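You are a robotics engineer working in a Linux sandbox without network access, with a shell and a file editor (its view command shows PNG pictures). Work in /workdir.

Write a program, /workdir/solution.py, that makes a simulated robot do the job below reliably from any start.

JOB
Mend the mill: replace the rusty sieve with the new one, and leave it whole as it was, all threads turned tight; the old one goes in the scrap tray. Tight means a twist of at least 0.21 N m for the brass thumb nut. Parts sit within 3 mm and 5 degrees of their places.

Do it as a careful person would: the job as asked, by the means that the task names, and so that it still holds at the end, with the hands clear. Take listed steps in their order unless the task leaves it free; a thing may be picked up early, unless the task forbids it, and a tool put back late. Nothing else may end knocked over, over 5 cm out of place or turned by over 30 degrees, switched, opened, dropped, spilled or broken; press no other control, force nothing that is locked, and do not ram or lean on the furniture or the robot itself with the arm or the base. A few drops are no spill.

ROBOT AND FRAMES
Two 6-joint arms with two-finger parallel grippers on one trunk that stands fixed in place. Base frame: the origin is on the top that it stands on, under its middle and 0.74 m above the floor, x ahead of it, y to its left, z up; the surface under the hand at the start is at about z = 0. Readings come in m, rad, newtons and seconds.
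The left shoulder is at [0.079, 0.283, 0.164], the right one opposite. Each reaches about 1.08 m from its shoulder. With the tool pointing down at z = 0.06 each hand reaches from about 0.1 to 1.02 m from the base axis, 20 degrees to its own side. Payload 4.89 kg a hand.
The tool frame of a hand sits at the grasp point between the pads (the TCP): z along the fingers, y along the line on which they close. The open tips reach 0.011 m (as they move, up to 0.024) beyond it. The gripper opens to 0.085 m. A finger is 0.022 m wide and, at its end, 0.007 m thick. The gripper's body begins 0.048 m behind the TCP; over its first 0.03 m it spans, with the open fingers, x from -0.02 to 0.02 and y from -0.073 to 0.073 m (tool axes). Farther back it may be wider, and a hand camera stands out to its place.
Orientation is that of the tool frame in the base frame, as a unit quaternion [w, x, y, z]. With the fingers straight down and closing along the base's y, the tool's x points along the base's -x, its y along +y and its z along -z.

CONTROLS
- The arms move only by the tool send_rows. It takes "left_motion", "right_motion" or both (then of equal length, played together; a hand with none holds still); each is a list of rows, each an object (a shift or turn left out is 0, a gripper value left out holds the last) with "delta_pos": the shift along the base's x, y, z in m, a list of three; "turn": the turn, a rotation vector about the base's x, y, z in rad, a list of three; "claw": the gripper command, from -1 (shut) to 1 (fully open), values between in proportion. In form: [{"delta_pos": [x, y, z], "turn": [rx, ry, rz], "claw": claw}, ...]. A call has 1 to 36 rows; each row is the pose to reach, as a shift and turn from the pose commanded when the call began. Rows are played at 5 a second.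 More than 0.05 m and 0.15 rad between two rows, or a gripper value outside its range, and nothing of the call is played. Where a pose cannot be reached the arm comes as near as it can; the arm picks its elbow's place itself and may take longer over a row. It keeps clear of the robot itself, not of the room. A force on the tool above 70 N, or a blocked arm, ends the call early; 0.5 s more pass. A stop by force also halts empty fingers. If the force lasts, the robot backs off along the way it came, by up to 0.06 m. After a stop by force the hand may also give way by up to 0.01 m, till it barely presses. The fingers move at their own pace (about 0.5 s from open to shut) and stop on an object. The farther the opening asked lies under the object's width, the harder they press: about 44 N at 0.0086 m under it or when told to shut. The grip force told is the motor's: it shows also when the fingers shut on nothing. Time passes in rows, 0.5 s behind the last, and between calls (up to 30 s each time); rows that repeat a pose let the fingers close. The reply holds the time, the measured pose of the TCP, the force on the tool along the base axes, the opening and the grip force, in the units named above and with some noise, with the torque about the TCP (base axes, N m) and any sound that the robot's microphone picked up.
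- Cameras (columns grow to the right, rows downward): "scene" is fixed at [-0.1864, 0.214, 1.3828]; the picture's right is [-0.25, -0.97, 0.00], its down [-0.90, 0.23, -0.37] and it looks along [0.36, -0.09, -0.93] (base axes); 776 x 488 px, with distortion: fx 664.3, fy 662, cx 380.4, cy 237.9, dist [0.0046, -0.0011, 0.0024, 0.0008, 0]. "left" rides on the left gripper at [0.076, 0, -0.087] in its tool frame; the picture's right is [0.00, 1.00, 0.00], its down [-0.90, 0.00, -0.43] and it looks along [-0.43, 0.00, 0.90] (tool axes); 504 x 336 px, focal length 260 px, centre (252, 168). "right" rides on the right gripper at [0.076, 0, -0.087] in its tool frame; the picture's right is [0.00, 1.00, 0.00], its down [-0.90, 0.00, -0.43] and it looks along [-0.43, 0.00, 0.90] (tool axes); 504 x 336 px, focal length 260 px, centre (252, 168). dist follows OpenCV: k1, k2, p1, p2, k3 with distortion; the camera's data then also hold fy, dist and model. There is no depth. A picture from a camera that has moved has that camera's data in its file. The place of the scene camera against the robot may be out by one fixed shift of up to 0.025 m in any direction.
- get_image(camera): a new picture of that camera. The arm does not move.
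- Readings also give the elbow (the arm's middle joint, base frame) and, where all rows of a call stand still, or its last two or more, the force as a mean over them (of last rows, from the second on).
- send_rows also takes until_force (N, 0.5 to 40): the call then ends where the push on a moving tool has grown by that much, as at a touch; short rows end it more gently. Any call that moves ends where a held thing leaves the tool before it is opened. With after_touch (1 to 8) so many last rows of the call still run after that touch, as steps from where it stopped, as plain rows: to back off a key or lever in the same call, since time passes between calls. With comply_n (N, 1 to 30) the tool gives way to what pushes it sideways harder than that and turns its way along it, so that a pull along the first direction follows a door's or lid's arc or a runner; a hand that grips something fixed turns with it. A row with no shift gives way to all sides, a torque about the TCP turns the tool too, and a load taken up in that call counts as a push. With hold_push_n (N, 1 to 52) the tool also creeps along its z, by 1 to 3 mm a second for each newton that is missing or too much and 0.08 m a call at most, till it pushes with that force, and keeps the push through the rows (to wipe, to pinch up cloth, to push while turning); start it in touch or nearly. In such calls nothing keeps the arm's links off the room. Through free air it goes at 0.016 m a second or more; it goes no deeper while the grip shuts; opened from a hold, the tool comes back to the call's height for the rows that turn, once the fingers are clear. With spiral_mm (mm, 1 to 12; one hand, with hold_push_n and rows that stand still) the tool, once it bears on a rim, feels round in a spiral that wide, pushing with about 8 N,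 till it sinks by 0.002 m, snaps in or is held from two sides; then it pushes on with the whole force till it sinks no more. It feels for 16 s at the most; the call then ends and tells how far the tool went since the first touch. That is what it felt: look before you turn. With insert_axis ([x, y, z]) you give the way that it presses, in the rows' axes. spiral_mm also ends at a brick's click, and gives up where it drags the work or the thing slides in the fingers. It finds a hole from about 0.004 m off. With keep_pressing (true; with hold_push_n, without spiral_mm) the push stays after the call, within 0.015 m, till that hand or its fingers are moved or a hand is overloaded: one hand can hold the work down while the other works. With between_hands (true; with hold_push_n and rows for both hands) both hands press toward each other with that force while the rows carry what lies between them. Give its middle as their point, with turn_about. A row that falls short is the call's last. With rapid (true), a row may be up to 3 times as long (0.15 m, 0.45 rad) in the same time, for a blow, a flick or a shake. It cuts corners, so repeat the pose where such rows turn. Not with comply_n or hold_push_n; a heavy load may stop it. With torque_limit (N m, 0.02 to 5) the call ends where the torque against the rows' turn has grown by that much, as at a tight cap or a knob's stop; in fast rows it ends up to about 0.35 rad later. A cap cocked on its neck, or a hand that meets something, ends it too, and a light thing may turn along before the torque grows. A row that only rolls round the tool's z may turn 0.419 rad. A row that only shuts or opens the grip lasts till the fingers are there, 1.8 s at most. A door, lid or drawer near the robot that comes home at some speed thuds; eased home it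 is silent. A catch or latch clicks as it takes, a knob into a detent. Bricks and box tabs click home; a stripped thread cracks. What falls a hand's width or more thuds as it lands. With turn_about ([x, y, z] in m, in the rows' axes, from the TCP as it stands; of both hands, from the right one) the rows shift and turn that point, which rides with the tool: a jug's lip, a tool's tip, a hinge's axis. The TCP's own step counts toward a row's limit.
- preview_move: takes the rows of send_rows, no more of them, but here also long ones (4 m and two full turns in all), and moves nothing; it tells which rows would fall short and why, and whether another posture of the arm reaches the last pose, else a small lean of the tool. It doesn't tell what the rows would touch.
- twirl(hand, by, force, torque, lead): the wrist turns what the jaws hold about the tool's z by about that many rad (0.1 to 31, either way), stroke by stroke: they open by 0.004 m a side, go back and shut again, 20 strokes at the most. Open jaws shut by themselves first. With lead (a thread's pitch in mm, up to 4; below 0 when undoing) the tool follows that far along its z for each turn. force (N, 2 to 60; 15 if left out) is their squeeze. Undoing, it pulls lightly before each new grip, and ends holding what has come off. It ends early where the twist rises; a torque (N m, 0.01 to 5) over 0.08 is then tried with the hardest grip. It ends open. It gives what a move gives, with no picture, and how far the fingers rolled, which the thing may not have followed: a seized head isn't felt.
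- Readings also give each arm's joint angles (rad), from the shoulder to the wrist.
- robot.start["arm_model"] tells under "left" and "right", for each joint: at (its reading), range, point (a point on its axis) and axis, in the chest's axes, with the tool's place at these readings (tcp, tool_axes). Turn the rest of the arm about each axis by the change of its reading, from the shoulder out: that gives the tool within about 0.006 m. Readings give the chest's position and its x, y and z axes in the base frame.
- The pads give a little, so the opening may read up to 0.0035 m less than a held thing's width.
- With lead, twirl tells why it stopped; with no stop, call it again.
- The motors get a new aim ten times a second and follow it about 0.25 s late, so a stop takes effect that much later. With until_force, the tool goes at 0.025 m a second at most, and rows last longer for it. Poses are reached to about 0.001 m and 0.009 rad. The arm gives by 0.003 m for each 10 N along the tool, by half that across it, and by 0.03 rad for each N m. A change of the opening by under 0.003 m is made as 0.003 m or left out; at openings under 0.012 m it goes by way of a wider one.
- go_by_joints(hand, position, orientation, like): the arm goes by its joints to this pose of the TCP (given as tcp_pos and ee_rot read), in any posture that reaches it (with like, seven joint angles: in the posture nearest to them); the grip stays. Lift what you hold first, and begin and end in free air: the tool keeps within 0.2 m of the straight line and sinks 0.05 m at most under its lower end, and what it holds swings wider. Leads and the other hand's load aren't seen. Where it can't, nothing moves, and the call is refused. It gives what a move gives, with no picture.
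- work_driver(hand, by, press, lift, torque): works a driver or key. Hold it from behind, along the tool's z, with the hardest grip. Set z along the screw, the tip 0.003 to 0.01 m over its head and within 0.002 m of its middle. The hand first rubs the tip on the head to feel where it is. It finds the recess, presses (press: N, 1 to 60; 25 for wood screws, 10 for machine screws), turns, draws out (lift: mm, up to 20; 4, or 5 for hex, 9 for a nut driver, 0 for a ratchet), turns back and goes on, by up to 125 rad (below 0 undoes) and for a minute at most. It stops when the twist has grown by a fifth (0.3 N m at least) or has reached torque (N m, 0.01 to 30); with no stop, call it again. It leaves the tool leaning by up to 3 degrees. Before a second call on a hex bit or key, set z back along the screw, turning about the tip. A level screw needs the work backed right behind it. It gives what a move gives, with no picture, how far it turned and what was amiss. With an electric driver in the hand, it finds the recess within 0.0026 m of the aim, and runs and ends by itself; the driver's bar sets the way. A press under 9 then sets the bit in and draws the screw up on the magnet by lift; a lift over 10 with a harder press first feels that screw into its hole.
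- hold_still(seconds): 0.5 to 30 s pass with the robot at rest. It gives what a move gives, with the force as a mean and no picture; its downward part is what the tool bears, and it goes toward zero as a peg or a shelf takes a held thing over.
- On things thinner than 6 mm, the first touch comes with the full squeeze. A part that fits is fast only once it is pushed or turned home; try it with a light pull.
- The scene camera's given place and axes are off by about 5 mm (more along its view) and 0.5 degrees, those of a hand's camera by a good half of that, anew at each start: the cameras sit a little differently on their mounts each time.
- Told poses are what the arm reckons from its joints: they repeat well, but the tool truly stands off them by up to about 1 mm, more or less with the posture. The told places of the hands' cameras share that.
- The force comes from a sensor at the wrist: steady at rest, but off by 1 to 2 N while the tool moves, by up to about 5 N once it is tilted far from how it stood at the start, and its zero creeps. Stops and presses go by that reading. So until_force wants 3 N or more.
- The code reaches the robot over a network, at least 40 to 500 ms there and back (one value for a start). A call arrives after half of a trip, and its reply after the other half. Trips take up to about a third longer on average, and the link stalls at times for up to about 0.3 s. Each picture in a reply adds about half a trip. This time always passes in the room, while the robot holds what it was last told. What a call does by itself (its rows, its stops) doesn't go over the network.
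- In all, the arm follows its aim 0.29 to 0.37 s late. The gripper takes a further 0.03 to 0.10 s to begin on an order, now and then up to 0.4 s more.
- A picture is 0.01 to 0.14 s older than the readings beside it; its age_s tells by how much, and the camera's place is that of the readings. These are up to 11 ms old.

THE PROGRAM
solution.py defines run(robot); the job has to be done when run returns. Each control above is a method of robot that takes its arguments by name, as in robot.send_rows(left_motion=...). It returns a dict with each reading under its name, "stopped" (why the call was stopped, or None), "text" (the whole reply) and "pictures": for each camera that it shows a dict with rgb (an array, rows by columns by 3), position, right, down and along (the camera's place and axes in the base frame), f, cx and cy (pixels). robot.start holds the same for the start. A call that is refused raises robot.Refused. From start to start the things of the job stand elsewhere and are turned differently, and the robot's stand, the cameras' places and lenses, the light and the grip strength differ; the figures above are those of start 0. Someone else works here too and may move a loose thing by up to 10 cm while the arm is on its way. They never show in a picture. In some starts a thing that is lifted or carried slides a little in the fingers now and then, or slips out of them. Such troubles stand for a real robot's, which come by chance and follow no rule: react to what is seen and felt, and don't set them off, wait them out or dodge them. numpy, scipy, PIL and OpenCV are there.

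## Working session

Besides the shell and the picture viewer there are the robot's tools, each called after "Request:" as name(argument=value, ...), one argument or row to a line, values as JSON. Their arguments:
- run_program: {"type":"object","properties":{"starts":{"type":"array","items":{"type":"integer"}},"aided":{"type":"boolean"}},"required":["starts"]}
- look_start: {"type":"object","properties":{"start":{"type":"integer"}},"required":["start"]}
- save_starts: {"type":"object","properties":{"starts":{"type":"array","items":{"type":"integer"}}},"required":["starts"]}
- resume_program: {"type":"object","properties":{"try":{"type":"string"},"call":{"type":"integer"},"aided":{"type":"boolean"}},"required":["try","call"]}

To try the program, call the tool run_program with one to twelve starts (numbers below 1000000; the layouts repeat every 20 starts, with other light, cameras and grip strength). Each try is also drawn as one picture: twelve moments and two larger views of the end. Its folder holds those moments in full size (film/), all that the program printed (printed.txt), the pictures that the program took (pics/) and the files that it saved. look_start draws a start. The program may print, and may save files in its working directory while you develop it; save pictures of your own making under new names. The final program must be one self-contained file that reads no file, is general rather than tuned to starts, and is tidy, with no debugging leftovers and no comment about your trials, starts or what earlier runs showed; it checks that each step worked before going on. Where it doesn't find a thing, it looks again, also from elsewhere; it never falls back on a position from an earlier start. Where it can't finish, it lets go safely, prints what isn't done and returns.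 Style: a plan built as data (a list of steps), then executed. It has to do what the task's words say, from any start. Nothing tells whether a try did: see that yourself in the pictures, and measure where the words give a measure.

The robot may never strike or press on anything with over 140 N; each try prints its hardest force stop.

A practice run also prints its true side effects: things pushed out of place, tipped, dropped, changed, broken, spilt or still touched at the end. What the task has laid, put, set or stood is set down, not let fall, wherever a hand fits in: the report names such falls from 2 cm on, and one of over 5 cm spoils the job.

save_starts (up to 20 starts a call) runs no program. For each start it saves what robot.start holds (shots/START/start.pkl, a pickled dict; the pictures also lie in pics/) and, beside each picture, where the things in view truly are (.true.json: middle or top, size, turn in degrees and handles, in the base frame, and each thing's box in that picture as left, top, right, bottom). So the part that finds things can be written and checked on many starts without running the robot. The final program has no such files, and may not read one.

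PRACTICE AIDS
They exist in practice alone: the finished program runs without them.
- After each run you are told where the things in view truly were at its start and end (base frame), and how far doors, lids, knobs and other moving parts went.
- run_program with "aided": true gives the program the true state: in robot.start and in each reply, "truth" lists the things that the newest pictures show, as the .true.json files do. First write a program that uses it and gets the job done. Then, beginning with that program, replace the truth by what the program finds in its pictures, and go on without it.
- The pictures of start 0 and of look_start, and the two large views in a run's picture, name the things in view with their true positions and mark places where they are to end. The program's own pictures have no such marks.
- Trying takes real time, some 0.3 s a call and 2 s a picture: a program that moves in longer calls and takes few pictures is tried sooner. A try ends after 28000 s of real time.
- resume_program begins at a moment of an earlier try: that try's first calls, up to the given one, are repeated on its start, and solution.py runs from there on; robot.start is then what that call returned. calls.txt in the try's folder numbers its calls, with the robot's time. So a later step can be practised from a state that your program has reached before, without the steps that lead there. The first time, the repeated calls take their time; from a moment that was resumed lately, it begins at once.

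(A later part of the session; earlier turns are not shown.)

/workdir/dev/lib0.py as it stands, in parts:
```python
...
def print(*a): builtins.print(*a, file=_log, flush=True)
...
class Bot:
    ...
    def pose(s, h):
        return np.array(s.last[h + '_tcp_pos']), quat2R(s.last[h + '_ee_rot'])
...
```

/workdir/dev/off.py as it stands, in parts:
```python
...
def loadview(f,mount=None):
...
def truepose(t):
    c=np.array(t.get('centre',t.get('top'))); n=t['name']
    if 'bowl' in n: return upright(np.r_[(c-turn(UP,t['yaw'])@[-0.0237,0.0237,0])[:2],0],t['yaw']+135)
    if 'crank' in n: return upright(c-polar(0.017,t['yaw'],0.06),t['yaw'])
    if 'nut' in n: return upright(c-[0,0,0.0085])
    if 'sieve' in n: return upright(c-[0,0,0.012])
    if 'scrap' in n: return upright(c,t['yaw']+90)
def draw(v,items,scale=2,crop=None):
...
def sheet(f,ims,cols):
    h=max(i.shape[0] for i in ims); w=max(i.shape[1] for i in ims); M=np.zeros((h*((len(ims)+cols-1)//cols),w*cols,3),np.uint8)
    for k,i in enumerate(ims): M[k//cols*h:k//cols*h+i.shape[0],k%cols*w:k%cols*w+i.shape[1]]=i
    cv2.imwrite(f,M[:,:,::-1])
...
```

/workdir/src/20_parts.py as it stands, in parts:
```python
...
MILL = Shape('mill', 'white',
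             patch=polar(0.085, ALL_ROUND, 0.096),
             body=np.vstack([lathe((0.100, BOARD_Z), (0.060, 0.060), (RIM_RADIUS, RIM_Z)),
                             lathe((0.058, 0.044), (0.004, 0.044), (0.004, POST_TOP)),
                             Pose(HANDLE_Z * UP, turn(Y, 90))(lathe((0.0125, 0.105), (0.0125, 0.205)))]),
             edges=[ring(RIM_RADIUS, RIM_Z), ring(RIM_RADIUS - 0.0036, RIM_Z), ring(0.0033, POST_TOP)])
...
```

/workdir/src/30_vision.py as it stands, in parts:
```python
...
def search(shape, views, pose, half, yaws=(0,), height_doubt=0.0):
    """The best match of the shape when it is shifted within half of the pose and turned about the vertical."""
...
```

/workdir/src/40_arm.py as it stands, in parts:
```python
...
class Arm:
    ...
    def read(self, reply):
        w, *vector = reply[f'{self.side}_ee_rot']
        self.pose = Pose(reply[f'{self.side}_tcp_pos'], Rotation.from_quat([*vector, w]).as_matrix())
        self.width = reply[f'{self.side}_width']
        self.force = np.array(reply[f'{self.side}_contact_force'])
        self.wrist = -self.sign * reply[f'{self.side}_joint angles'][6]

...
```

```bash
cd /workdir && for s in 1 14; do echo "=== start $s"; grep -E '^\*|!!!!!|spiral' runs/017_start$s/log.txt | cut -c1-190; done
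```

```text
=== start 1
* ===== clear the view cpu=0
* ===== find the mill cpu=0
* mill mill p=[235.6  29.8   0. ] yaw=0.0 tilt=0.0 merit=0.77 ERR=[ 0.3 -4.5  0. ] trueyaw=-90.0 truetilt=0 cpu=1
* ===== sight in the right camera cpu=1
* calib [ 1.6  0.  -7.2  3.5 -0.6  2.9 -0.8  1.5] mill p=[234.3  33.9   0. ] yaw=0.0 tilt=0.0 merit=0.89 ERR=[-1.  -0.4  0. ] trueyaw=-90.0 truetilt=0 cpu=2
* calib crank p=[234.4  33.7  54. ] yaw=-90.1 tilt=0.0 merit=0.71 ERR=[-0.7 -0.3 -0. ] trueyaw=-90.0 truetilt=0 cpu=2
* ===== sight in the left camera cpu=2
* calib [-0.8 -2.3 -3.2 -4.2 -6.3 -4.6 -1.5 -0.5] mill p=[235.8  35.3   0. ] yaw=0.0 tilt=0.0 merit=0.88 ERR=[0.5 1.  0. ] trueyaw=-90.0 truetilt=0 cpu=3
* calib crank p=[235.8  34.8  54. ] yaw=-90.0 tilt=0.0 merit=0.72 ERR=[ 0.8  0.8 -0. ] trueyaw=-90.0 truetilt=0 cpu=3
* ===== find the handle, the tray and the new sieve cpu=3
* tray scrap tray p=[ 212.4 -187.1   16. ] yaw=0.1 tilt=0.0 merit=1.22 ERR=[2.4 3.9 0. ] trueyaw=-90.0 truetilt=None cpu=4
* handle 0.80 mill p=[235.8  35.3   0. ] yaw=44.6 tilt=0.0 merit=0.00 ERR=[0.5 1.  0. ] trueyaw=-90.0 truetilt=0 cpu=4
* survey new sieve p=[189.7 226.4  12. ] yaw=0.0 tilt=0.0 merit=1.03 ERR=[-0.3  2.4  0. ] trueyaw=-90.0 truetilt=0 cpu=5
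* ===== unscrew the thumb nut cpu=5
* handle 1.00 mill p=[235.8  35.3   0. ] yaw=45.0 tilt=0.0 merit=0.00 ERR=[0.5 1.  0. ] trueyaw=-90.0 truetilt=0 cpu=5
* confirm thumb nut p=[234.6  33.7 138. ] yaw=0.0 tilt=0.0 merit=0.88 ERR=[-0.4 -0.3  0.5] trueyaw=-90.0 truetilt=0 cpu=5
* confirm thumb nut p=[234.5  33.3 138. ] yaw=0.0 tilt=0.0 merit=0.80 ERR=[-0.5 -0.7  0.5] trueyaw=-90.0 truetilt=0 cpu=5
* confirm thumb nut p=[234.5  34.1 138. ] yaw=0.0 tilt=0.0 merit=0.66 ERR=[-0.5  0.1  0.5] trueyaw=-90.0 truetilt=0 cpu=5
* choose right margin 0.005 take 202/0 leave 80/0 exits 1 thumb nut p=[355.6 -90.2  12. ] yaw=-180.0 tilt=0.0 merit=0.00 cpu=6
* confirm thumb nut p=[355.1 -90.8  12. ] yaw=-179.8 tilt=0.0 merit=1.01 ERR=[-0.9  0.2 -0.5] trueyaw=31.0 truetilt=0 cpu=6
* ===== lay the thumb nut aside cpu=6
* ===== lay the crank aside cpu=6
* choose right margin 0.005 take 90/0 leave 60/0 exits 1 crank p=[ 395.6 -190.2   12. ] yaw=-120.0 tilt=0.0 merit=0.00 cpu=6
* confirm crank p=[233.7  32.4  54. ] yaw=-88.9 tilt=0.0 merit=0.86 ERR=[-1.  -0.6 -0. ] trueyaw=-89.0 truetilt=1 cpu=6
* confirm crank p=[234.   31.2  54. ] yaw=-89.4 tilt=0.0 merit=0.85 ERR=[-0.8 -1.8 -0. ] trueyaw=-89.0 truetilt=1 cpu=6
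* confirm crank p=[233.1  32.4  54. ] yaw=-88.8 tilt=0.0 merit=0.82 ERR=[-0.5 -0.6 -0. ] trueyaw=-89.0 truetilt=1 cpu=6
* confirm crank p=[ 396.1 -189.3   12. ] yaw=-121.1 tilt=0.0 merit=1.04 ERR=[-0.7  0.2  0. ] trueyaw=-120.0 truetilt=0 cpu=7
* ===== put the rusty sieve in the scrap tray cpu=7
* tray scrap tray p=[ 211.7 -193.    16. ] yaw=-0.4 tilt=0.0 merit=1.23 ERR=[ 1.7 -2.   0. ] trueyaw=-90.0 truetilt=None cpu=7
* choose right margin 0.005 take 30/30 leave 30/30 exits 1 rusty sieve p=[ 211.7 -193.    16. ] yaw=0.0 tilt=0.0 merit=0.00 cpu=8
* confirm rusty sieve p=[232.7  31.1  48. ] yaw=0.0 tilt=0.0 merit=1.03 ERR=[-1.3 -1.9  0. ] trueyaw=-90.0 truetilt=0 cpu=8
* confirm rusty sieve p=[233.5  33.5  48. ] yaw=0.0 tilt=0.0 merit=0.96 ERR=[-0.5  0.5  0. ] trueyaw=-90.0 truetilt=0 cpu=8
* confirm rusty sieve p=[233.3  34.6  48. ] yaw=0.0 tilt=0.0 merit=0.91 ERR=[-0.7  0.6  0. ] trueyaw=-82.0 truetilt=0 cpu=8
* confirm rusty sieve p=[ 211.4 -193.8   16. ] yaw=-0.0 tilt=0.0 merit=1.07 ERR=[-0.6  0.2 -0. ] trueyaw=-82.0 truetilt=0 cpu=8
* ===== seat the new sieve cpu=8
* choose left margin 0.005 take 0/30 leave 0/30 exits 1 new sieve p=[235.8  35.3  48. ] yaw=0.0 tilt=0.0 merit=0.00 cpu=9
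* confirm new sieve p=[190.3 225.3  12. ] yaw=0.0 tilt=0.0 merit=1.06 ERR=[0.3 1.3 0. ] trueyaw=-90.0 truetilt=0 cpu=9
* confirm new sieve p=[190.1 225.3  12. ] yaw=0.0 tilt=0.0 merit=1.10 ERR=[0.1 1.3 0. ] trueyaw=-90.0 truetilt=0 cpu=9
* confirm new sieve p=[190.2 226.3  12. ] yaw=0.0 tilt=0.0 merit=1.05 ERR=[0.2 1.3 0. ] trueyaw=-90.0 truetilt=0 cpu=9
* held [ 0.4 -0.1  1. ] new sieve p=[236.4  35.4 167.2] yaw=-0.0 tilt=0.0 merit=1.11 ERR=[0.4 1.4 1.2] trueyaw=-90.0 truetilt=0 cpu=9
* hover mill p=[234.6  35.    0. ] yaw=45.0 tilt=0.0 merit=0.90 ERR=[0.3 1.7 0. ] trueyaw=-90.0 truetilt=0 cpu=9
* thread above seat 0.0 cpu=9
* confirm new sieve p=[234.1  33.2  48. ] yaw=0.0 tilt=0.0 merit=0.69 ERR=[1.1 0.2 0. ] trueyaw=-90.0 truetilt=0 cpu=9
* ===== put the crank back cpu=9
* choose right margin 0.005 take 59/0 leave 90/0 exits 1 crank p=[234.6  35.   54. ] yaw=-90.0 tilt=0.0 merit=0.00 cpu=9
* confirm crank p=[ 396.  -189.3   12. ] yaw=-120.7 tilt=0.0 merit=0.99 ERR=[-0.7  0.1  0. ] trueyaw=-120.0 truetilt=0 cpu=10
* confirm crank p=[ 395.7 -189.2   12. ] yaw=-121.0 tilt=0.0 merit=1.04 ERR=[-1.1  0.2  0. ] trueyaw=-120.0 truetilt=0 cpu=10
* confirm crank p=[ 395.2 -188.7   12. ] yaw=-120.5 tilt=0.0 merit=0.94 ERR=[-1.4 -0.3  0. ] trueyaw=-120.0 truetilt=0 cpu=10
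* held [-0.5  1.1 -1. ] crank p=[234.8  36.4 165.3] yaw=-89.9 tilt=0.4 merit=1.00 ERR=[-1.6  0.4 -0.7] trueyaw=-89.0 truetilt=0 cpu=10
* hover mill p=[233.   33.2   0. ] yaw=45.0 tilt=0.0 merit=0.94 ERR=[-1.3 -0.1  0. ] trueyaw=-90.0 truetilt=0 cpu=10
* thread above seat -1.0 cpu=10
* confirm crank p=[233.2  31.9  54. ] yaw=-88.9 tilt=0.0 merit=0.83 ERR=[-0.5 -1.1 -0. ] trueyaw=-89.0 truetilt=1 cpu=10
* ===== put the thumb nut on the post cpu=10
* choose right margin 0.005 take 0/0 leave 0/0 exits 1 thumb nut p=[233.   33.2 146. ] yaw=180.0 tilt=0.0 merit=0.00 cpu=11
* confirm thumb nut p=[354.7 -91.   12. ] yaw=-179.8 tilt=0.0 merit=0.98 ERR=[-1.3  0.  -0.5] trueyaw=31.0 truetilt=0 cpu=11
* confirm thumb nut p=[355.5 -91.   12. ] yaw=-179.8 tilt=0.0 merit=0.94 ERR=[-0.5  0.  -0.5] trueyaw=31.0 truetilt=0 cpu=11
* confirm thumb nut p=[355.7 -90.9  12. ] yaw=-179.8 tilt=0.0 merit=0.99 ERR=[-0.3  0.1 -0.5] trueyaw=31.0 truetilt=0 cpu=11
* held [ 1.5  0.1 -1.6] thumb nut p=[234.3  33.7 164.8] yaw=-179.8 tilt=0.0 merit=0.99 ERR=[ 1.3 -0.3 -1.7] trueyaw=31.0 truetilt=0 cpu=11
* hover mill p=[233.6  33.3   0. ] yaw=45.0 tilt=0.0 merit=0.76 ERR=[-0.7 -0.   0. ] trueyaw=-90.0 truetilt=0 cpu=11
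* thread above seat 8.3 cpu=11
#209 [478] r [232.4  31.9 173.7] yaw=-0/0 w=32.1 F=[-1.1, 0.6, 0.8] Mz=0.02 {'hold_push_n': 5, 'spiral_mm': 4, 'insert_axis': [0, 0, -1]} stopped in row 5 (right hand): it sank and bears aga
* confirm thumb nut p=[231.6  31.1 146. ] yaw=179.8 tilt=0.0 merit=0.87 ERR=[-1.4 -0.9  0.5] trueyaw=30.0 truetilt=0 cpu=11
* ===== screw the thumb nut tight cpu=11
* handle 1.00 mill p=[233.6  33.3   0. ] yaw=45.2 tilt=0.0 merit=0.00 ERR=[0.3 1.  0. ] trueyaw=-90.0 truetilt=0 cpu=11
* confirm thumb nut p=[232.7  31.7 146. ] yaw=179.8 tilt=0.0 merit=0.98 ERR=[-0.3 -0.3  0.5] trueyaw=30.0 truetilt=0 cpu=11
* confirm thumb nut p=[232.6  31.7 146. ] yaw=179.8 tilt=0.0 merit=1.03 ERR=[-0.4 -0.3  0.5] trueyaw=30.0 truetilt=0 cpu=12
* confirm thumb nut p=[232.4  31.3 146. ] yaw=179.8 tilt=0.0 merit=0.92 ERR=[-0.6 -0.7  0.5] trueyaw=30.0 truetilt=0 cpu=12
* ===== inspect the mill cpu=12
* inspect thumb nut p=[231.9  31.7 138.2] yaw=-90.0 tilt=0.0 merit=0.85 ERR=[-1.1 -0.3  0.7] trueyaw=10.0 truetilt=0 cpu=12
* inspect crank p=[232.1  32.4  54.1] yaw=-88.9 tilt=0.0 merit=0.66 ERR=[-0.5 -0.6  0.1] trueyaw=-89.0 truetilt=0 cpu=13
* ===== take the hands away cpu=13
=== start 14
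* ===== clear the view cpu=0
* ===== find the mill cpu=0
* mill mill p=[240.2  43.6   0. ] yaw=0.0 tilt=0.0 merit=1.03 ERR=[-0.3  4.5  0. ] trueyaw=-92.0 truetilt=0 cpu=1
* ===== sight in the right camera cpu=1
* calib [-2.1 -0.7  1.9  0.8 -4.6  1.3  2.1 -0.6] mill p=[240.   39.4   0. ] yaw=0.0 tilt=0.0 merit=0.93 ERR=[-0.5  0.3  0. ] trueyaw=-92.0 truetilt=0 cpu=2
* calib crank p=[240.   39.1  54. ] yaw=-91.8 tilt=0.0 merit=0.70 ERR=[-0.5  0.1 -0. ] trueyaw=-92.0 truetilt=0 cpu=2
* ===== sight in the left camera cpu=2
* calib [-2.2 -1.1 -3.4 -3.9 -5.5 -2.4 -1.1 -1.8] mill p=[241.   39.4   0. ] yaw=0.0 tilt=0.0 merit=0.85 ERR=[0.5 0.3 0. ] trueyaw=-92.0 truetilt=0 cpu=3
* calib crank p=[240.9  39.   54. ] yaw=-91.7 tilt=0.0 merit=0.71 ERR=[ 0.5  0.  -0. ] trueyaw=-92.0 truetilt=0 cpu=3
* ===== find the handle, the tray and the new sieve cpu=3
* tray scrap tray p=[ 211.1 -183.1   16. ] yaw=-1.8 tilt=0.0 merit=1.22 ERR=[3.1 1.9 0. ] trueyaw=-92.0 truetilt=None cpu=4
* handle 1.00 mill p=[241.   39.4   0. ] yaw=43.2 tilt=0.0 merit=0.00 ERR=[0.5 0.3 0. ] trueyaw=-92.0 truetilt=0 cpu=4
* survey new sieve p=[201.  231.9  12. ] yaw=0.0 tilt=0.0 merit=1.05 ERR=[-1.   0.9  0. ] trueyaw=-92.0 truetilt=0 cpu=5
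* ===== unscrew the thumb nut cpu=5
* handle 1.00 mill p=[241.   39.4   0. ] yaw=42.9 tilt=0.0 merit=0.00 ERR=[0.5 0.3 0. ] trueyaw=-92.0 truetilt=0 cpu=5
* confirm thumb nut p=[240.3  39.3 138. ] yaw=0.0 tilt=0.0 merit=0.84 ERR=[0.3 0.3 0.5] trueyaw=-92.0 truetilt=0 cpu=5
* confirm thumb nut p=[240.5  39.4 138. ] yaw=0.0 tilt=0.0 merit=0.87 ERR=[-0.5  0.4  0.5] trueyaw=-92.0 truetilt=0 cpu=5
* confirm thumb nut p=[239.9  39.7 138. ] yaw=0.0 tilt=0.0 merit=0.74 ERR=[-0.1  0.7  0.5] trueyaw=-92.0 truetilt=0 cpu=5
* choose right margin 0.005 take 202/0 leave 78/0 exits 1 thumb nut p=[ 360.2 -136.4   12. ] yaw=178.3 tilt=0.0 merit=0.00 cpu=5
* !!!!! unscrew the thumb nut: the thumb nut slipped out of the fingers cpu=6
* hunt far thumb nut p=[ 359.5 -134.5   11.8] yaw=-148.8 tilt=8.2 merit=1.03 ERR=[-0.4  0.3 -0.8] trueyaw=-4.0 truetilt=0 cpu=11
* hunt near thumb nut p=[ 359.2 -135.4   11.7] yaw=-174.1 tilt=3.6 merit=0.99 ERR=[-0.6  0.1 -0.8] trueyaw=-4.0 truetilt=0 cpu=16
* ===== lay the thumb nut aside cpu=16
* choose right margin 0.005 take 36/0 leave 28/0 exits 1 thumb nut p=[ 360.2 -136.4   12. ] yaw=178.3 tilt=0.0 merit=0.00 cpu=17
* confirm thumb nut p=[ 358.8 -136.3   12. ] yaw=-174.1 tilt=0.0 merit=1.10 ERR=[-1.2 -0.3 -0.5] trueyaw=-4.0 truetilt=0 cpu=17
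* confirm thumb nut p=[ 359.3 -136.3   12. ] yaw=-174.1 tilt=0.0 merit=0.97 ERR=[-0.7 -0.3 -0.5] trueyaw=-4.0 truetilt=0 cpu=17
* confirm thumb nut p=[ 358.9 -134.9   12. ] yaw=-174.1 tilt=0.0 merit=0.97 ERR=[-1.1  0.1 -0.5] trueyaw=-6.0 truetilt=0 cpu=17
* confirm thumb nut p=[ 360.4 -136.8   12. ] yaw=178.6 tilt=0.0 merit=1.00 ERR=[-0.6  0.2 -0.5] trueyaw=-14.0 truetilt=0 cpu=17
* ===== lay the crank aside cpu=17
* choose right margin 0.005 take 88/0 leave 58/0 exits 1 crank p=[ 400.2 -216.4   12. ] yaw=-121.7 tilt=0.0 merit=0.00 cpu=18
* confirm crank p=[239.2  39.2  54. ] yaw=-91.0 tilt=0.0 merit=0.83 ERR=[-0.1  0.2 -0. ] trueyaw=-92.0 truetilt=1 cpu=18
* confirm crank p=[239.2  38.7  54. ] yaw=-91.0 tilt=0.0 merit=0.86 ERR=[-0.1 -0.3 -0. ] trueyaw=-92.0 truetilt=1 cpu=18
* confirm crank p=[238.4  39.4  54. ] yaw=-90.4 tilt=0.0 merit=0.80 ERR=[-0.7 -0.6 -0. ] trueyaw=-91.0 truetilt=1 cpu=18
* confirm crank p=[ 400.  -216.6   12. ] yaw=-123.6 tilt=0.0 merit=1.00 ERR=[-1.4  0.2  0. ] trueyaw=-123.0 truetilt=0 cpu=18
* ===== put the rusty sieve in the scrap tray cpu=18
* tray scrap tray p=[ 209.2 -186.6   16. ] yaw=-2.2 tilt=0.0 merit=1.22 ERR=[ 1.2 -1.6  0. ] trueyaw=-92.0 truetilt=None cpu=19
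* choose right margin 0.005 take 30/30 leave 30/30 exits 1 rusty sieve p=[ 209.2 -186.6   16. ] yaw=0.0 tilt=0.0 merit=0.00 cpu=20
* confirm rusty sieve p=[238.4  37.9  48. ] yaw=0.0 tilt=0.0 merit=1.01 ERR=[-1.6 -2.1  0. ] trueyaw=-92.0 truetilt=0 cpu=20
* confirm rusty sieve p=[239.1  39.9  48. ] yaw=0.0 tilt=0.0 merit=0.97 ERR=[-0.9 -0.1  0. ] trueyaw=-92.0 truetilt=0 cpu=20
* confirm rusty sieve p=[238.1  38.8  48. ] yaw=0.0 tilt=0.0 merit=0.94 ERR=[-0.9 -1.2  0. ] trueyaw=-91.0 truetilt=0 cpu=20
* confirm rusty sieve p=[ 209.5 -185.3   16. ] yaw=-0.0 tilt=0.0 merit=1.07 ERR=[-0.5 -0.3  0. ] trueyaw=-83.0 truetilt=0 cpu=20
* ===== seat the new sieve cpu=20
* choose left margin 0.005 take 0/30 leave 0/30 exits 1 new sieve p=[241.   39.4  48. ] yaw=0.0 tilt=0.0 merit=0.00 cpu=21
* confirm new sieve p=[202.1 230.4  12. ] yaw=0.0 tilt=0.0 merit=1.09 ERR=[ 0.1 -0.6  0. ] trueyaw=-92.0 truetilt=0 cpu=21
* confirm new sieve p=[201.7 230.3  12. ] yaw=0.0 tilt=0.0 merit=1.12 ERR=[-0.3 -0.7  0. ] trueyaw=-92.0 truetilt=0 cpu=21
* confirm new sieve p=[201.8 229.6  12. ] yaw=0.0 tilt=0.0 merit=1.12 ERR=[-0.2 -0.4  0. ] trueyaw=-92.0 truetilt=0 cpu=21
* held [1.1 0.5 0.8] new sieve p=[242.9  39.3 166.3] yaw=-0.2 tilt=0.1 merit=1.13 ERR=[0.9 0.3 1.3] trueyaw=-96.0 truetilt=0 cpu=21
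* hover mill p=[239.8  40.4   0. ] yaw=42.9 tilt=0.0 merit=0.90 ERR=[0.3 0.2 0. ] trueyaw=-92.0 truetilt=0 cpu=21
* thread above seat -0.5 cpu=21
* confirm new sieve p=[239.1  40.5  48. ] yaw=-0.3 tilt=0.0 merit=0.78 ERR=[0.1 0.5 0. ] trueyaw=-96.0 truetilt=0 cpu=21
* ===== put the crank back cpu=21
* choose right margin 0.005 take 56/0 leave 88/0 exits 1 crank p=[239.8  40.4  54. ] yaw=-91.7 tilt=0.0 merit=0.00 cpu=21
* confirm crank p=[ 399.8 -216.8   12. ] yaw=-122.4 tilt=0.0 merit=0.98 ERR=[-1.3 -0.1  0. ] trueyaw=-123.0 truetilt=0 cpu=21
* confirm crank p=[ 391.8 -215.4   12. ] yaw=-147.4 tilt=0.0 merit=0.38 ERR=[ 16.5 -16.6   0. ] trueyaw=-126.0 truetilt=0 cpu=22
* !!!!! put the crank back: the crank is not where it was expected cpu=22
* hunt far crank p=[ 369.3 -194.4   12.1] yaw=-126.0 tilt=0.3 merit=0.90 ERR=[-1.4 -0.3  0.1] trueyaw=-126.0 truetilt=0 cpu=27
* hunt near crank p=[ 369.5 -194.2   12. ] yaw=-126.0 tilt=0.2 merit=0.95 ERR=[-1.3 -0.1 -0. ] trueyaw=-126.0 truetilt=0 cpu=32
* choose right margin 0.005 take 54/0 leave 88/0 exits 1 crank p=[239.8  40.4  54. ] yaw=-91.7 tilt=0.0 merit=0.00 cpu=32
* confirm crank p=[ 369.4 -194.7   12. ] yaw=-125.7 tilt=0.0 merit=1.00 ERR=[-1.5 -0.5  0. ] trueyaw=-126.0 truetilt=0 cpu=33
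* confirm crank p=[ 369.3 -194.7   12. ] yaw=-126.4 tilt=0.0 merit=1.03 ERR=[-1.8 -0.4  0. ] trueyaw=-126.0 truetilt=0 cpu=33
* confirm crank p=[ 367.9 -193.5   12. ] yaw=-125.1 tilt=0.0 merit=0.99 ERR=[-0.8 -0.4  0. ] trueyaw=-125.0 truetilt=0 cpu=33
* held [-0.1  1.4 -1. ] crank p=[238.9  41.7 165.1] yaw=-90.9 tilt=0.6 merit=0.94 ERR=[-0.7  0.6 -0.9] trueyaw=-91.0 truetilt=1 cpu=33
* hover mill p=[238.9  39.9   0. ] yaw=42.9 tilt=0.0 merit=0.93 ERR=[-0.6 -0.2  0. ] trueyaw=-92.0 truetilt=0 cpu=33
* thread above seat -1.2 cpu=33
* confirm crank p=[238.8  38.8  54. ] yaw=-91.6 tilt=0.0 merit=0.91 ERR=[-0.6 -0.2 -0. ] trueyaw=-92.0 truetilt=1 cpu=33
* ===== put the thumb nut on the post cpu=33
* choose right margin 0.005 take 29/0 leave 30/0 exits 1 thumb nut p=[238.9  39.9 146. ] yaw=180.0 tilt=0.0 merit=0.00 cpu=34
* confirm thumb nut p=[ 360.3 -137.1   12. ] yaw=178.6 tilt=0.0 merit=1.06 ERR=[-0.7 -0.1 -0.5] trueyaw=-14.0 truetilt=0 cpu=34
* confirm thumb nut p=[ 360.2 -136.7   12. ] yaw=178.6 tilt=0.0 merit=0.96 ERR=[-0.8  0.3 -0.5] trueyaw=-14.0 truetilt=0 cpu=34
* confirm thumb nut p=[ 359.9 -135.    12. ] yaw=178.6 tilt=0.0 merit=0.90 ERR=[-1.1 -0.  -0.5] trueyaw=-16.0 truetilt=0 cpu=34
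* held [ 0.8  0.5 -1.1] thumb nut p=[239.4  40.4 164.8] yaw=179.8 tilt=0.2 merit=1.05 ERR=[ 0.4  0.4 -0.7] trueyaw=-14.0 truetilt=0 cpu=34
* hover mill p=[239.3  40.1   0. ] yaw=42.9 tilt=0.0 merit=0.85 ERR=[-0.2 -0.   0. ] trueyaw=-92.0 truetilt=0 cpu=34
* thread above seat -1.6 cpu=34
* confirm thumb nut p=[237.9  39.6 146. ] yaw=179.8 tilt=0.0 merit=0.99 ERR=[-1.1 -0.4  0.5] trueyaw=-14.0 truetilt=0 cpu=34
* ===== screw the thumb nut tight cpu=34
* handle 1.00 mill p=[239.3  40.1   0. ] yaw=42.4 tilt=0.0 merit=0.00 ERR=[-0.2  1.   0. ] trueyaw=-92.0 truetilt=0 cpu=34
* confirm thumb nut p=[239.   39.7 146. ] yaw=179.8 tilt=0.0 merit=1.00 ERR=[ 0.  -0.3  0.5] trueyaw=-15.0 truetilt=0 cpu=34
* confirm thumb nut p=[239.2  39.6 146. ] yaw=179.8 tilt=0.0 merit=1.00 ERR=[ 0.2 -0.4  0.5] trueyaw=-15.0 truetilt=0 cpu=34
* confirm thumb nut p=[239.3  40.  146. ] yaw=179.8 tilt=0.0 merit=0.97 ERR=[ 0.3 -0.   0.5] trueyaw=-15.0 truetilt=0 cpu=35
* ===== inspect the mill cpu=35
* inspect thumb nut p=[238.2  39.9 138.1] yaw=-91.7 tilt=0.0 merit=0.87 ERR=[-0.8 -0.1  0.6] trueyaw=-35.0 truetilt=0 cpu=35
* inspect crank p=[238.4  40.6  54.3] yaw=-92.1 tilt=0.0 merit=0.64 ERR=[-0.2 -0.3  0.3] trueyaw=-92.0 truetilt=0 cpu=35
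* ===== take the hands away cpu=35
```

```bash
cd /workdir && awk '/===== put the crank back/,/===== screw the thumb/' runs/017_start5/log.txt | cut -c1-260
```

```text
* ===== put the crank back cpu=9
* choose left margin 0.005 take -61/0 leave -91/0 exits 1 crank p=[240.9  56.1  54. ] yaw=-91.1 tilt=0.0 merit=0.00 cpu=9
#172 [317] l [269.4  57.  215.1] yaw=-0/30 w=38.0 F=[-0.2, -0.3, -0.5] Mz=-0.02   
#173 [321] l [360.9 322.5 215.2] yaw=-60/0 w=38.0 F=[0.6, -0.8, -0.1] Mz=0.01   
#174 picture 030_l
* confirm crank p=[360.6 322.8  12. ] yaw=-59.8 tilt=0.0 merit=0.91 ERR=[-1.8  0.1  0. ] trueyaw=-61.0 truetilt=0 cpu=9
#175 [322] l [360.1 322.5 214.9] yaw=-60/0 w=38.0 F=[0.4, -0.6, -0.3] Mz=0.02   
#176 [326] l [360.1 322.6 136.5] yaw=-60/0 w=38.0 F=[0.7, -0.5, 0.0] Mz=0.03 {'until_force': 6}  
#177 picture 031_l
* confirm crank p=[360.9 322.6  12. ] yaw=-60.4 tilt=0.0 merit=1.04 ERR=[-1.7 -0.1  0. ] trueyaw=-61.0 truetilt=0 cpu=9
#178 [328] l [360.  322.5 135.4] yaw=-60/0 w=38.0 F=[0.8, -0.6, 0.5] Mz=0.03   
#179 [330] l [360.2 322.3  96.1] yaw=-60/0 w=38.0 F=[0.8, -0.2, -0.2] Mz=0.02 {'until_force': 5}  
#180 [331] l [360.3 322.3  96.2] yaw=-60/0 w=38.0 F=[0.6, -0.3, -0.2] Mz=0.02   
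#181 [332] l [361.2 322.7  96. ] yaw=-60/0 w=38.0 F=[0.7, -0.8, 0.0] Mz=0.02   
#182 [334] l [361.2 322.6  96. ] yaw=-60/0 w=20.1 F=[0.1, -1.4, 0.1] Mz=0.0   
#183 picture 032_l
* confirm crank p=[359.8 321.7  12. ] yaw=-58.8 tilt=0.0 merit=0.86 ERR=[-1.4 -0.9  0. ] trueyaw=-60.0 truetilt=0 cpu=10
#184 [341] l [361.2 322.7 249.7] yaw=-60/0 w=20.1 F=[1.3, 0.1, -1.8] Mz=0.01 {'until_force': 5}  
#185 [344] l [242.7  56.4 249.8] yaw=-92/1 w=20.1 F=[0.8, -0.3, -1.5] Mz=-0.01   
#186 picture 033_l
* held [ 0.1 -1.4 -1.1] crank p=[241.5  54.2 164.7] yaw=-91.9 tilt=0.6 merit=0.73 ERR=[-1.3 -1.2 -1.2] trueyaw=-92.0 truetilt=0 cpu=10
* hover mill p=[240.4  56.6   0. ] yaw=43.7 tilt=0.0 merit=0.73 ERR=[-2.5 -0.1  0. ] trueyaw=-91.0 truetilt=0 cpu=10
#187 [346] l [241.7  59.1 248.2] yaw=-92/1 w=20.1 F=[1.1, -0.7, -1.5] Mz=0.0   
#188 [347] l [241.7  59.  248.1] yaw=-92/1 w=20.1 F=[0.9, -0.5, -1.6] Mz=0.01   
#189 [350] l [241.5  58.8 222.2] yaw=-92/1 w=20.1 F=[0.8, -0.6, -0.9] Mz=0.01 {'until_force': 3.5} stopped in row 11 (left hand): the force on the tool changed 
* thread above seat 83.1 cpu=10
#190 [362] l [241.9  58.3 142.8] yaw=-92/1 w=20.1 F=[0.6, -2.3, -0.6] Mz=0.04 {'hold_push_n': 5, 'spiral_mm': 4, 'insert_axis': [0, 0, -1]}  
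#191 [364] l [241.8  58.5 141.9] yaw=-92/1 w=38.4 F=[0.5, -0.6, 0.0] Mz=0.04   
#192 [365] l [241.2  58.8 182.2] yaw=-92/1 w=38.4 F=[0.6, -0.6, -0.4] Mz=0.0   
#193 picture 034_l
* confirm crank p=[240.9  55.4  54. ] yaw=-90.0 tilt=0.0 merit=0.85 ERR=[-1.2 -0.6 -0. ] trueyaw=-91.0 truetilt=1 cpu=10
* ===== put the thumb nut on the post cpu=10
* choose left margin 0.005 take -31/0 leave -30/0 exits 1 thumb nut p=[240.4  56.6 146. ] yaw=180.0 tilt=0.0 merit=0.00 cpu=10
#195 [367] l [241.1  58.8 214.6] yaw=-92/1 w=38.4 F=[0.9, -0.5, -0.5] Mz=0.0   
#196 [370] l [ 363.3 -117.2  213.9] yaw=-31/0 w=50.5 F=[0.3, -0.3, -0.2] Mz=0.02   
#197 picture 035_l
* confirm thumb nut p=[ 361.4 -118.8   12. ] yaw=179.1 tilt=0.0 merit=1.01 ERR=[-1.6 -1.8 -0.5] trueyaw=14.0 truetilt=0 cpu=10
#198 [371] l [ 361.1 -118.2  214. ] yaw=-31/0 w=50.5 F=[0.4, -0.5, -0.3] Mz=0.01   
#199 [377] l [ 361.2 -118.8   79.3] yaw=-31/0 w=50.5 F=[0.6, -0.6, 0.7] Mz=0.04 {'until_force': 6}  
#200 picture 036_l
* confirm thumb nut p=[ 361.8 -118.4   12. ] yaw=179.1 tilt=0.0 merit=0.96 ERR=[-1.2 -1.4 -0.5] trueyaw=14.0 truetilt=0 cpu=10
#201 [378] l [ 361.2 -117.7   79.4] yaw=-31/0 w=50.5 F=[0.5, -0.5, 0.4] Mz=0.04   
#202 [381] l [ 361.2 -117.8   39.3] yaw=-31/0 w=50.5 F=[1.2, -0.9, -0.1] Mz=0.04 {'until_force': 5}  
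#203 [382] l [ 361.2 -117.8   39.4] yaw=-31/0 w=50.5 F=[1.2, -0.9, -0.1] Mz=0.02   
#204 [383] l [ 361.9 -118.6   39.9] yaw=-31/0 w=50.5 F=[0.6, -0.9, 0.4] Mz=0.03   
#205 [385] l [ 361.9 -118.7   39.8] yaw=-31/0 w=30.8 F=[0.6, -0.8, 0.4] Mz=0.02   
#206 picture 037_l
* confirm thumb nut p=[ 361.2 -120.    12. ] yaw=179.1 tilt=0.0 merit=1.02 ERR=[-0.8 -1.  -0.5] trueyaw=14.0 truetilt=0 cpu=11
#207 [393] l [ 361.6 -118.2  193.4] yaw=-31/0 w=30.8 F=[0.6, 0.1, -0.6] Mz=0.0 {'until_force': 5}  
#208 [395] l [241.   57.4 193.8] yaw=-30/1 w=30.8 F=[1.2, -0.7, -0.5] Mz=0.01   
#209 picture 038_l
* held [ 0.8 -0.4 -1.8] thumb nut p=[241.   55.7 164.2] yaw=-179.9 tilt=0.3 merit=1.06 ERR=[ 0.  -1.3 -1.3] trueyaw=15.0 truetilt=0 cpu=11
* hover mill p=[243.1  54.4   0. ] yaw=43.7 tilt=0.0 merit=0.66 ERR=[ 0.2 -2.3  0. ] trueyaw=-91.0 truetilt=0 cpu=11
#210 [397] l [243.6  55.9 192.4] yaw=-30/1 w=30.8 F=[-0.1, -0.4, -0.1] Mz=0.03   
#211 [398] l [242.7  55.9 192.2] yaw=-30/1 w=30.8 F=[0.0, -0.1, -0.4] Mz=0.02   
#212 [399] l [242.3  56.3 183.7] yaw=-30/1 w=30.8 F=[-0.3, 0.8, -0.9] Mz=0.01 {'until_force': 3.5} stopped in row 5 (left hand): the force on the tool changed  
* thread above seat 8.1 cpu=11
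#213 [418] l [234.2  56.7 173. ] yaw=-30/1 w=30.8 F=[-1.6, -2.4, 5.2] Mz=0.04 {'hold_push_n': 5, 'spiral_mm': 4, 'insert_axis': [0, 0, -1]}  the left tool went since the first touch: [-0.0077, -0.0001, -0.0002]
#214 [420] l [234.2  56.7 173. ] yaw=-30/0 w=50.2 F=[0.1, 0.2, 0.1] Mz=0.04   
#215 [422] l [234.1  57.7 211.6] yaw=-30/1 w=50.2 F=[0.5, -0.3, 0.5] Mz=0.01   
#216 picture 039_l
* confirm thumb nut p=[232.9  55.4 146. ] yaw=-179.9 tilt=0.0 merit=0.92 ERR=[-2.1 -0.6  0.5] trueyaw=15.0 truetilt=0 cpu=11
* ===== screw the thumb nut tight cpu=11
```

```bash
cd /workdir && grep -E '^\* (calib|hover|held)' runs/017_start5/log.txt | cut -c1-170; grep -E '^\* (calib|hover|held|thread)' runs/017_start7/log.txt | cut -c1-170; cat > /tmp/u1.py <<'E'
exec(open('/workdir/dev/off.py').read())
ims=[]
for f in ['029_l','033_l','038_l','034_l']:
    v=loadview(f'/workdir/runs/017_start5/{f}.pkl')
    m=search(MILL,[v],v.mill,(0.015,0.015,0))
    print(f,m.pose.p*1000,m.merit,truepose(v.T['vegetable mill bowl']).p*1000)
    ims.append(draw(v,[(MILL,m.pose)],scale=2))
sheet('/tmp/a.png',ims,2)
E
python3 /tmp/u1.py
```

```text
* calib [-2.5 -1.  -1.8 -2.4 -5.  -2.5  1.4  0.9] mill p=[242.8  56.    0. ] yaw=0.0 tilt=0.0 merit=0.92 ERR=[-0.1  0.3  0. ] trueyaw=-91.0 truetilt=0 cpu=2
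* calib crank p=[242.9  55.7  54. ] yaw=-91.2 tilt=0.0 merit=0.70 ERR=[ 0.5 -0.3 -0. ] trueyaw=-91.0 truetilt=0 cpu=2
* calib [-0.7 -1.4  3.2  1.4 -6.  -3.8  0.5 -0.5] mill p=[241.   55.4   0. ] yaw=0.0 tilt=0.0 merit=0.87 ERR=[-1.9 -0.3  0. ] trueyaw=-91.0 truetilt=0 cpu=2
* calib crank p=[241.   55.3  54. ] yaw=-91.1 tilt=0.0 merit=0.72 ERR=[-1.4 -0.7 -0. ] trueyaw=-91.0 truetilt=0 cpu=2
* held [-0.1 -0.2  0.4] new sieve p=[240.6  55.9 165.8] yaw=-0.3 tilt=0.2 merit=1.12 ERR=[-1.5 -1.1 -0.2] trueyaw=-92.0 truetilt=0 cpu=9
* hover mill p=[240.9  56.1   0. ] yaw=43.7 tilt=0.0 merit=0.93 ERR=[-2.  -0.6  0. ] trueyaw=-91.0 truetilt=0 cpu=9
* held [ 0.1 -1.4 -1.1] crank p=[241.5  54.2 164.7] yaw=-91.9 tilt=0.6 merit=0.73 ERR=[-1.3 -1.2 -1.2] trueyaw=-92.0 truetilt=0 cpu=10
* hover mill p=[240.4  56.6   0. ] yaw=43.7 tilt=0.0 merit=0.73 ERR=[-2.5 -0.1  0. ] trueyaw=-91.0 truetilt=0 cpu=10
* held [ 0.8 -0.4 -1.8] thumb nut p=[241.   55.7 164.2] yaw=-179.9 tilt=0.3 merit=1.06 ERR=[ 0.  -1.3 -1.3] trueyaw=15.0 truetilt=0 cpu=11
* hover mill p=[243.1  54.4   0. ] yaw=43.7 tilt=0.0 merit=0.66 ERR=[ 0.2 -2.3  0. ] trueyaw=-91.0 truetilt=0 cpu=11
* calib [ 1.6  1.3 -4.9 -0.9 -4.7 -0.3 -0.2 -1.6] mill p=[285.7  -3.9   0. ] yaw=0.0 tilt=0.0 merit=0.97 ERR=[-0.4  0.7  0. ] trueyaw=-88.0 truetilt=0 cpu=2
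* calib crank p=[285.8  -4.   54. ] yaw=-88.6 tilt=0.0 merit=0.72 ERR=[ 0.2  0.  -0. ] trueyaw=-88.0 truetilt=0 cpu=2
* calib [-1.8 -2.5  6.3  0.3  2.   2.9 -1.6 -0.8] mill p=[287.1  -4.2   0. ] yaw=0.0 tilt=0.0 merit=0.87 ERR=[0.9 0.3 0. ] trueyaw=-88.0 truetilt=0 cpu=3
* calib crank p=[287.   -4.4  54. ] yaw=-88.2 tilt=0.0 merit=0.71 ERR=[ 1.6 -0.4 -0. ] trueyaw=-88.0 truetilt=0 cpu=3
* held [0.2 0.2 0.1] new sieve p=[287.   -4.5 165.5] yaw=-0.2 tilt=0.2 merit=1.15 ERR=[1.1 0.5 0.5] trueyaw=-88.0 truetilt=0 cpu=9
* hover mill p=[286.5  -4.1   0. ] yaw=46.9 tilt=0.0 merit=0.92 ERR=[1.4 0.4 0. ] trueyaw=-88.0 truetilt=0 cpu=9
* thread above seat 0.1 cpu=9
* held [0.2 0.3 0.4] crank p=[286.6  -4.3 166.2] yaw=-87.9 tilt=0.3 merit=0.95 ERR=[-0.7  0.1  0.3] trueyaw=-87.0 truetilt=0 cpu=10
* hover mill p=[284.6  -4.    0. ] yaw=46.9 tilt=0.0 merit=1.01 ERR=[-0.6  0.5  0. ] trueyaw=-88.0 truetilt=0 cpu=10
* thread above seat -0.2 cpu=10
* held [ 0.9  0.3 -0.5] thumb nut p=[285.3  -3.4 164.7] yaw=-179.6 tilt=0.1 merit=1.10 ERR=[ 0.3  0.5 -0.8] trueyaw=21.0 truetilt=0 cpu=11
* hover mill p=[284.7  -3.8   0. ] yaw=46.9 tilt=0.0 merit=0.87 ERR=[-0.5  0.7  0. ] trueyaw=-88.0 truetilt=0 cpu=11
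* thread above seat -1.5 cpu=11
029_l [240.63  55.65   0.  ] 0.8609429981133274 [242.89  56.72   0.  ]
033_l [242.4  53.8   0. ] 0.6161228524049729 [242.89  56.72   0.  ]
038_l [243.04  54.41   0.  ] 0.6061878053232889 [242.89  56.72   0.  ]
034_l [241.04  55.71   0.  ] 0.6091700153076041 [242.89  56.72   0.  ]
```

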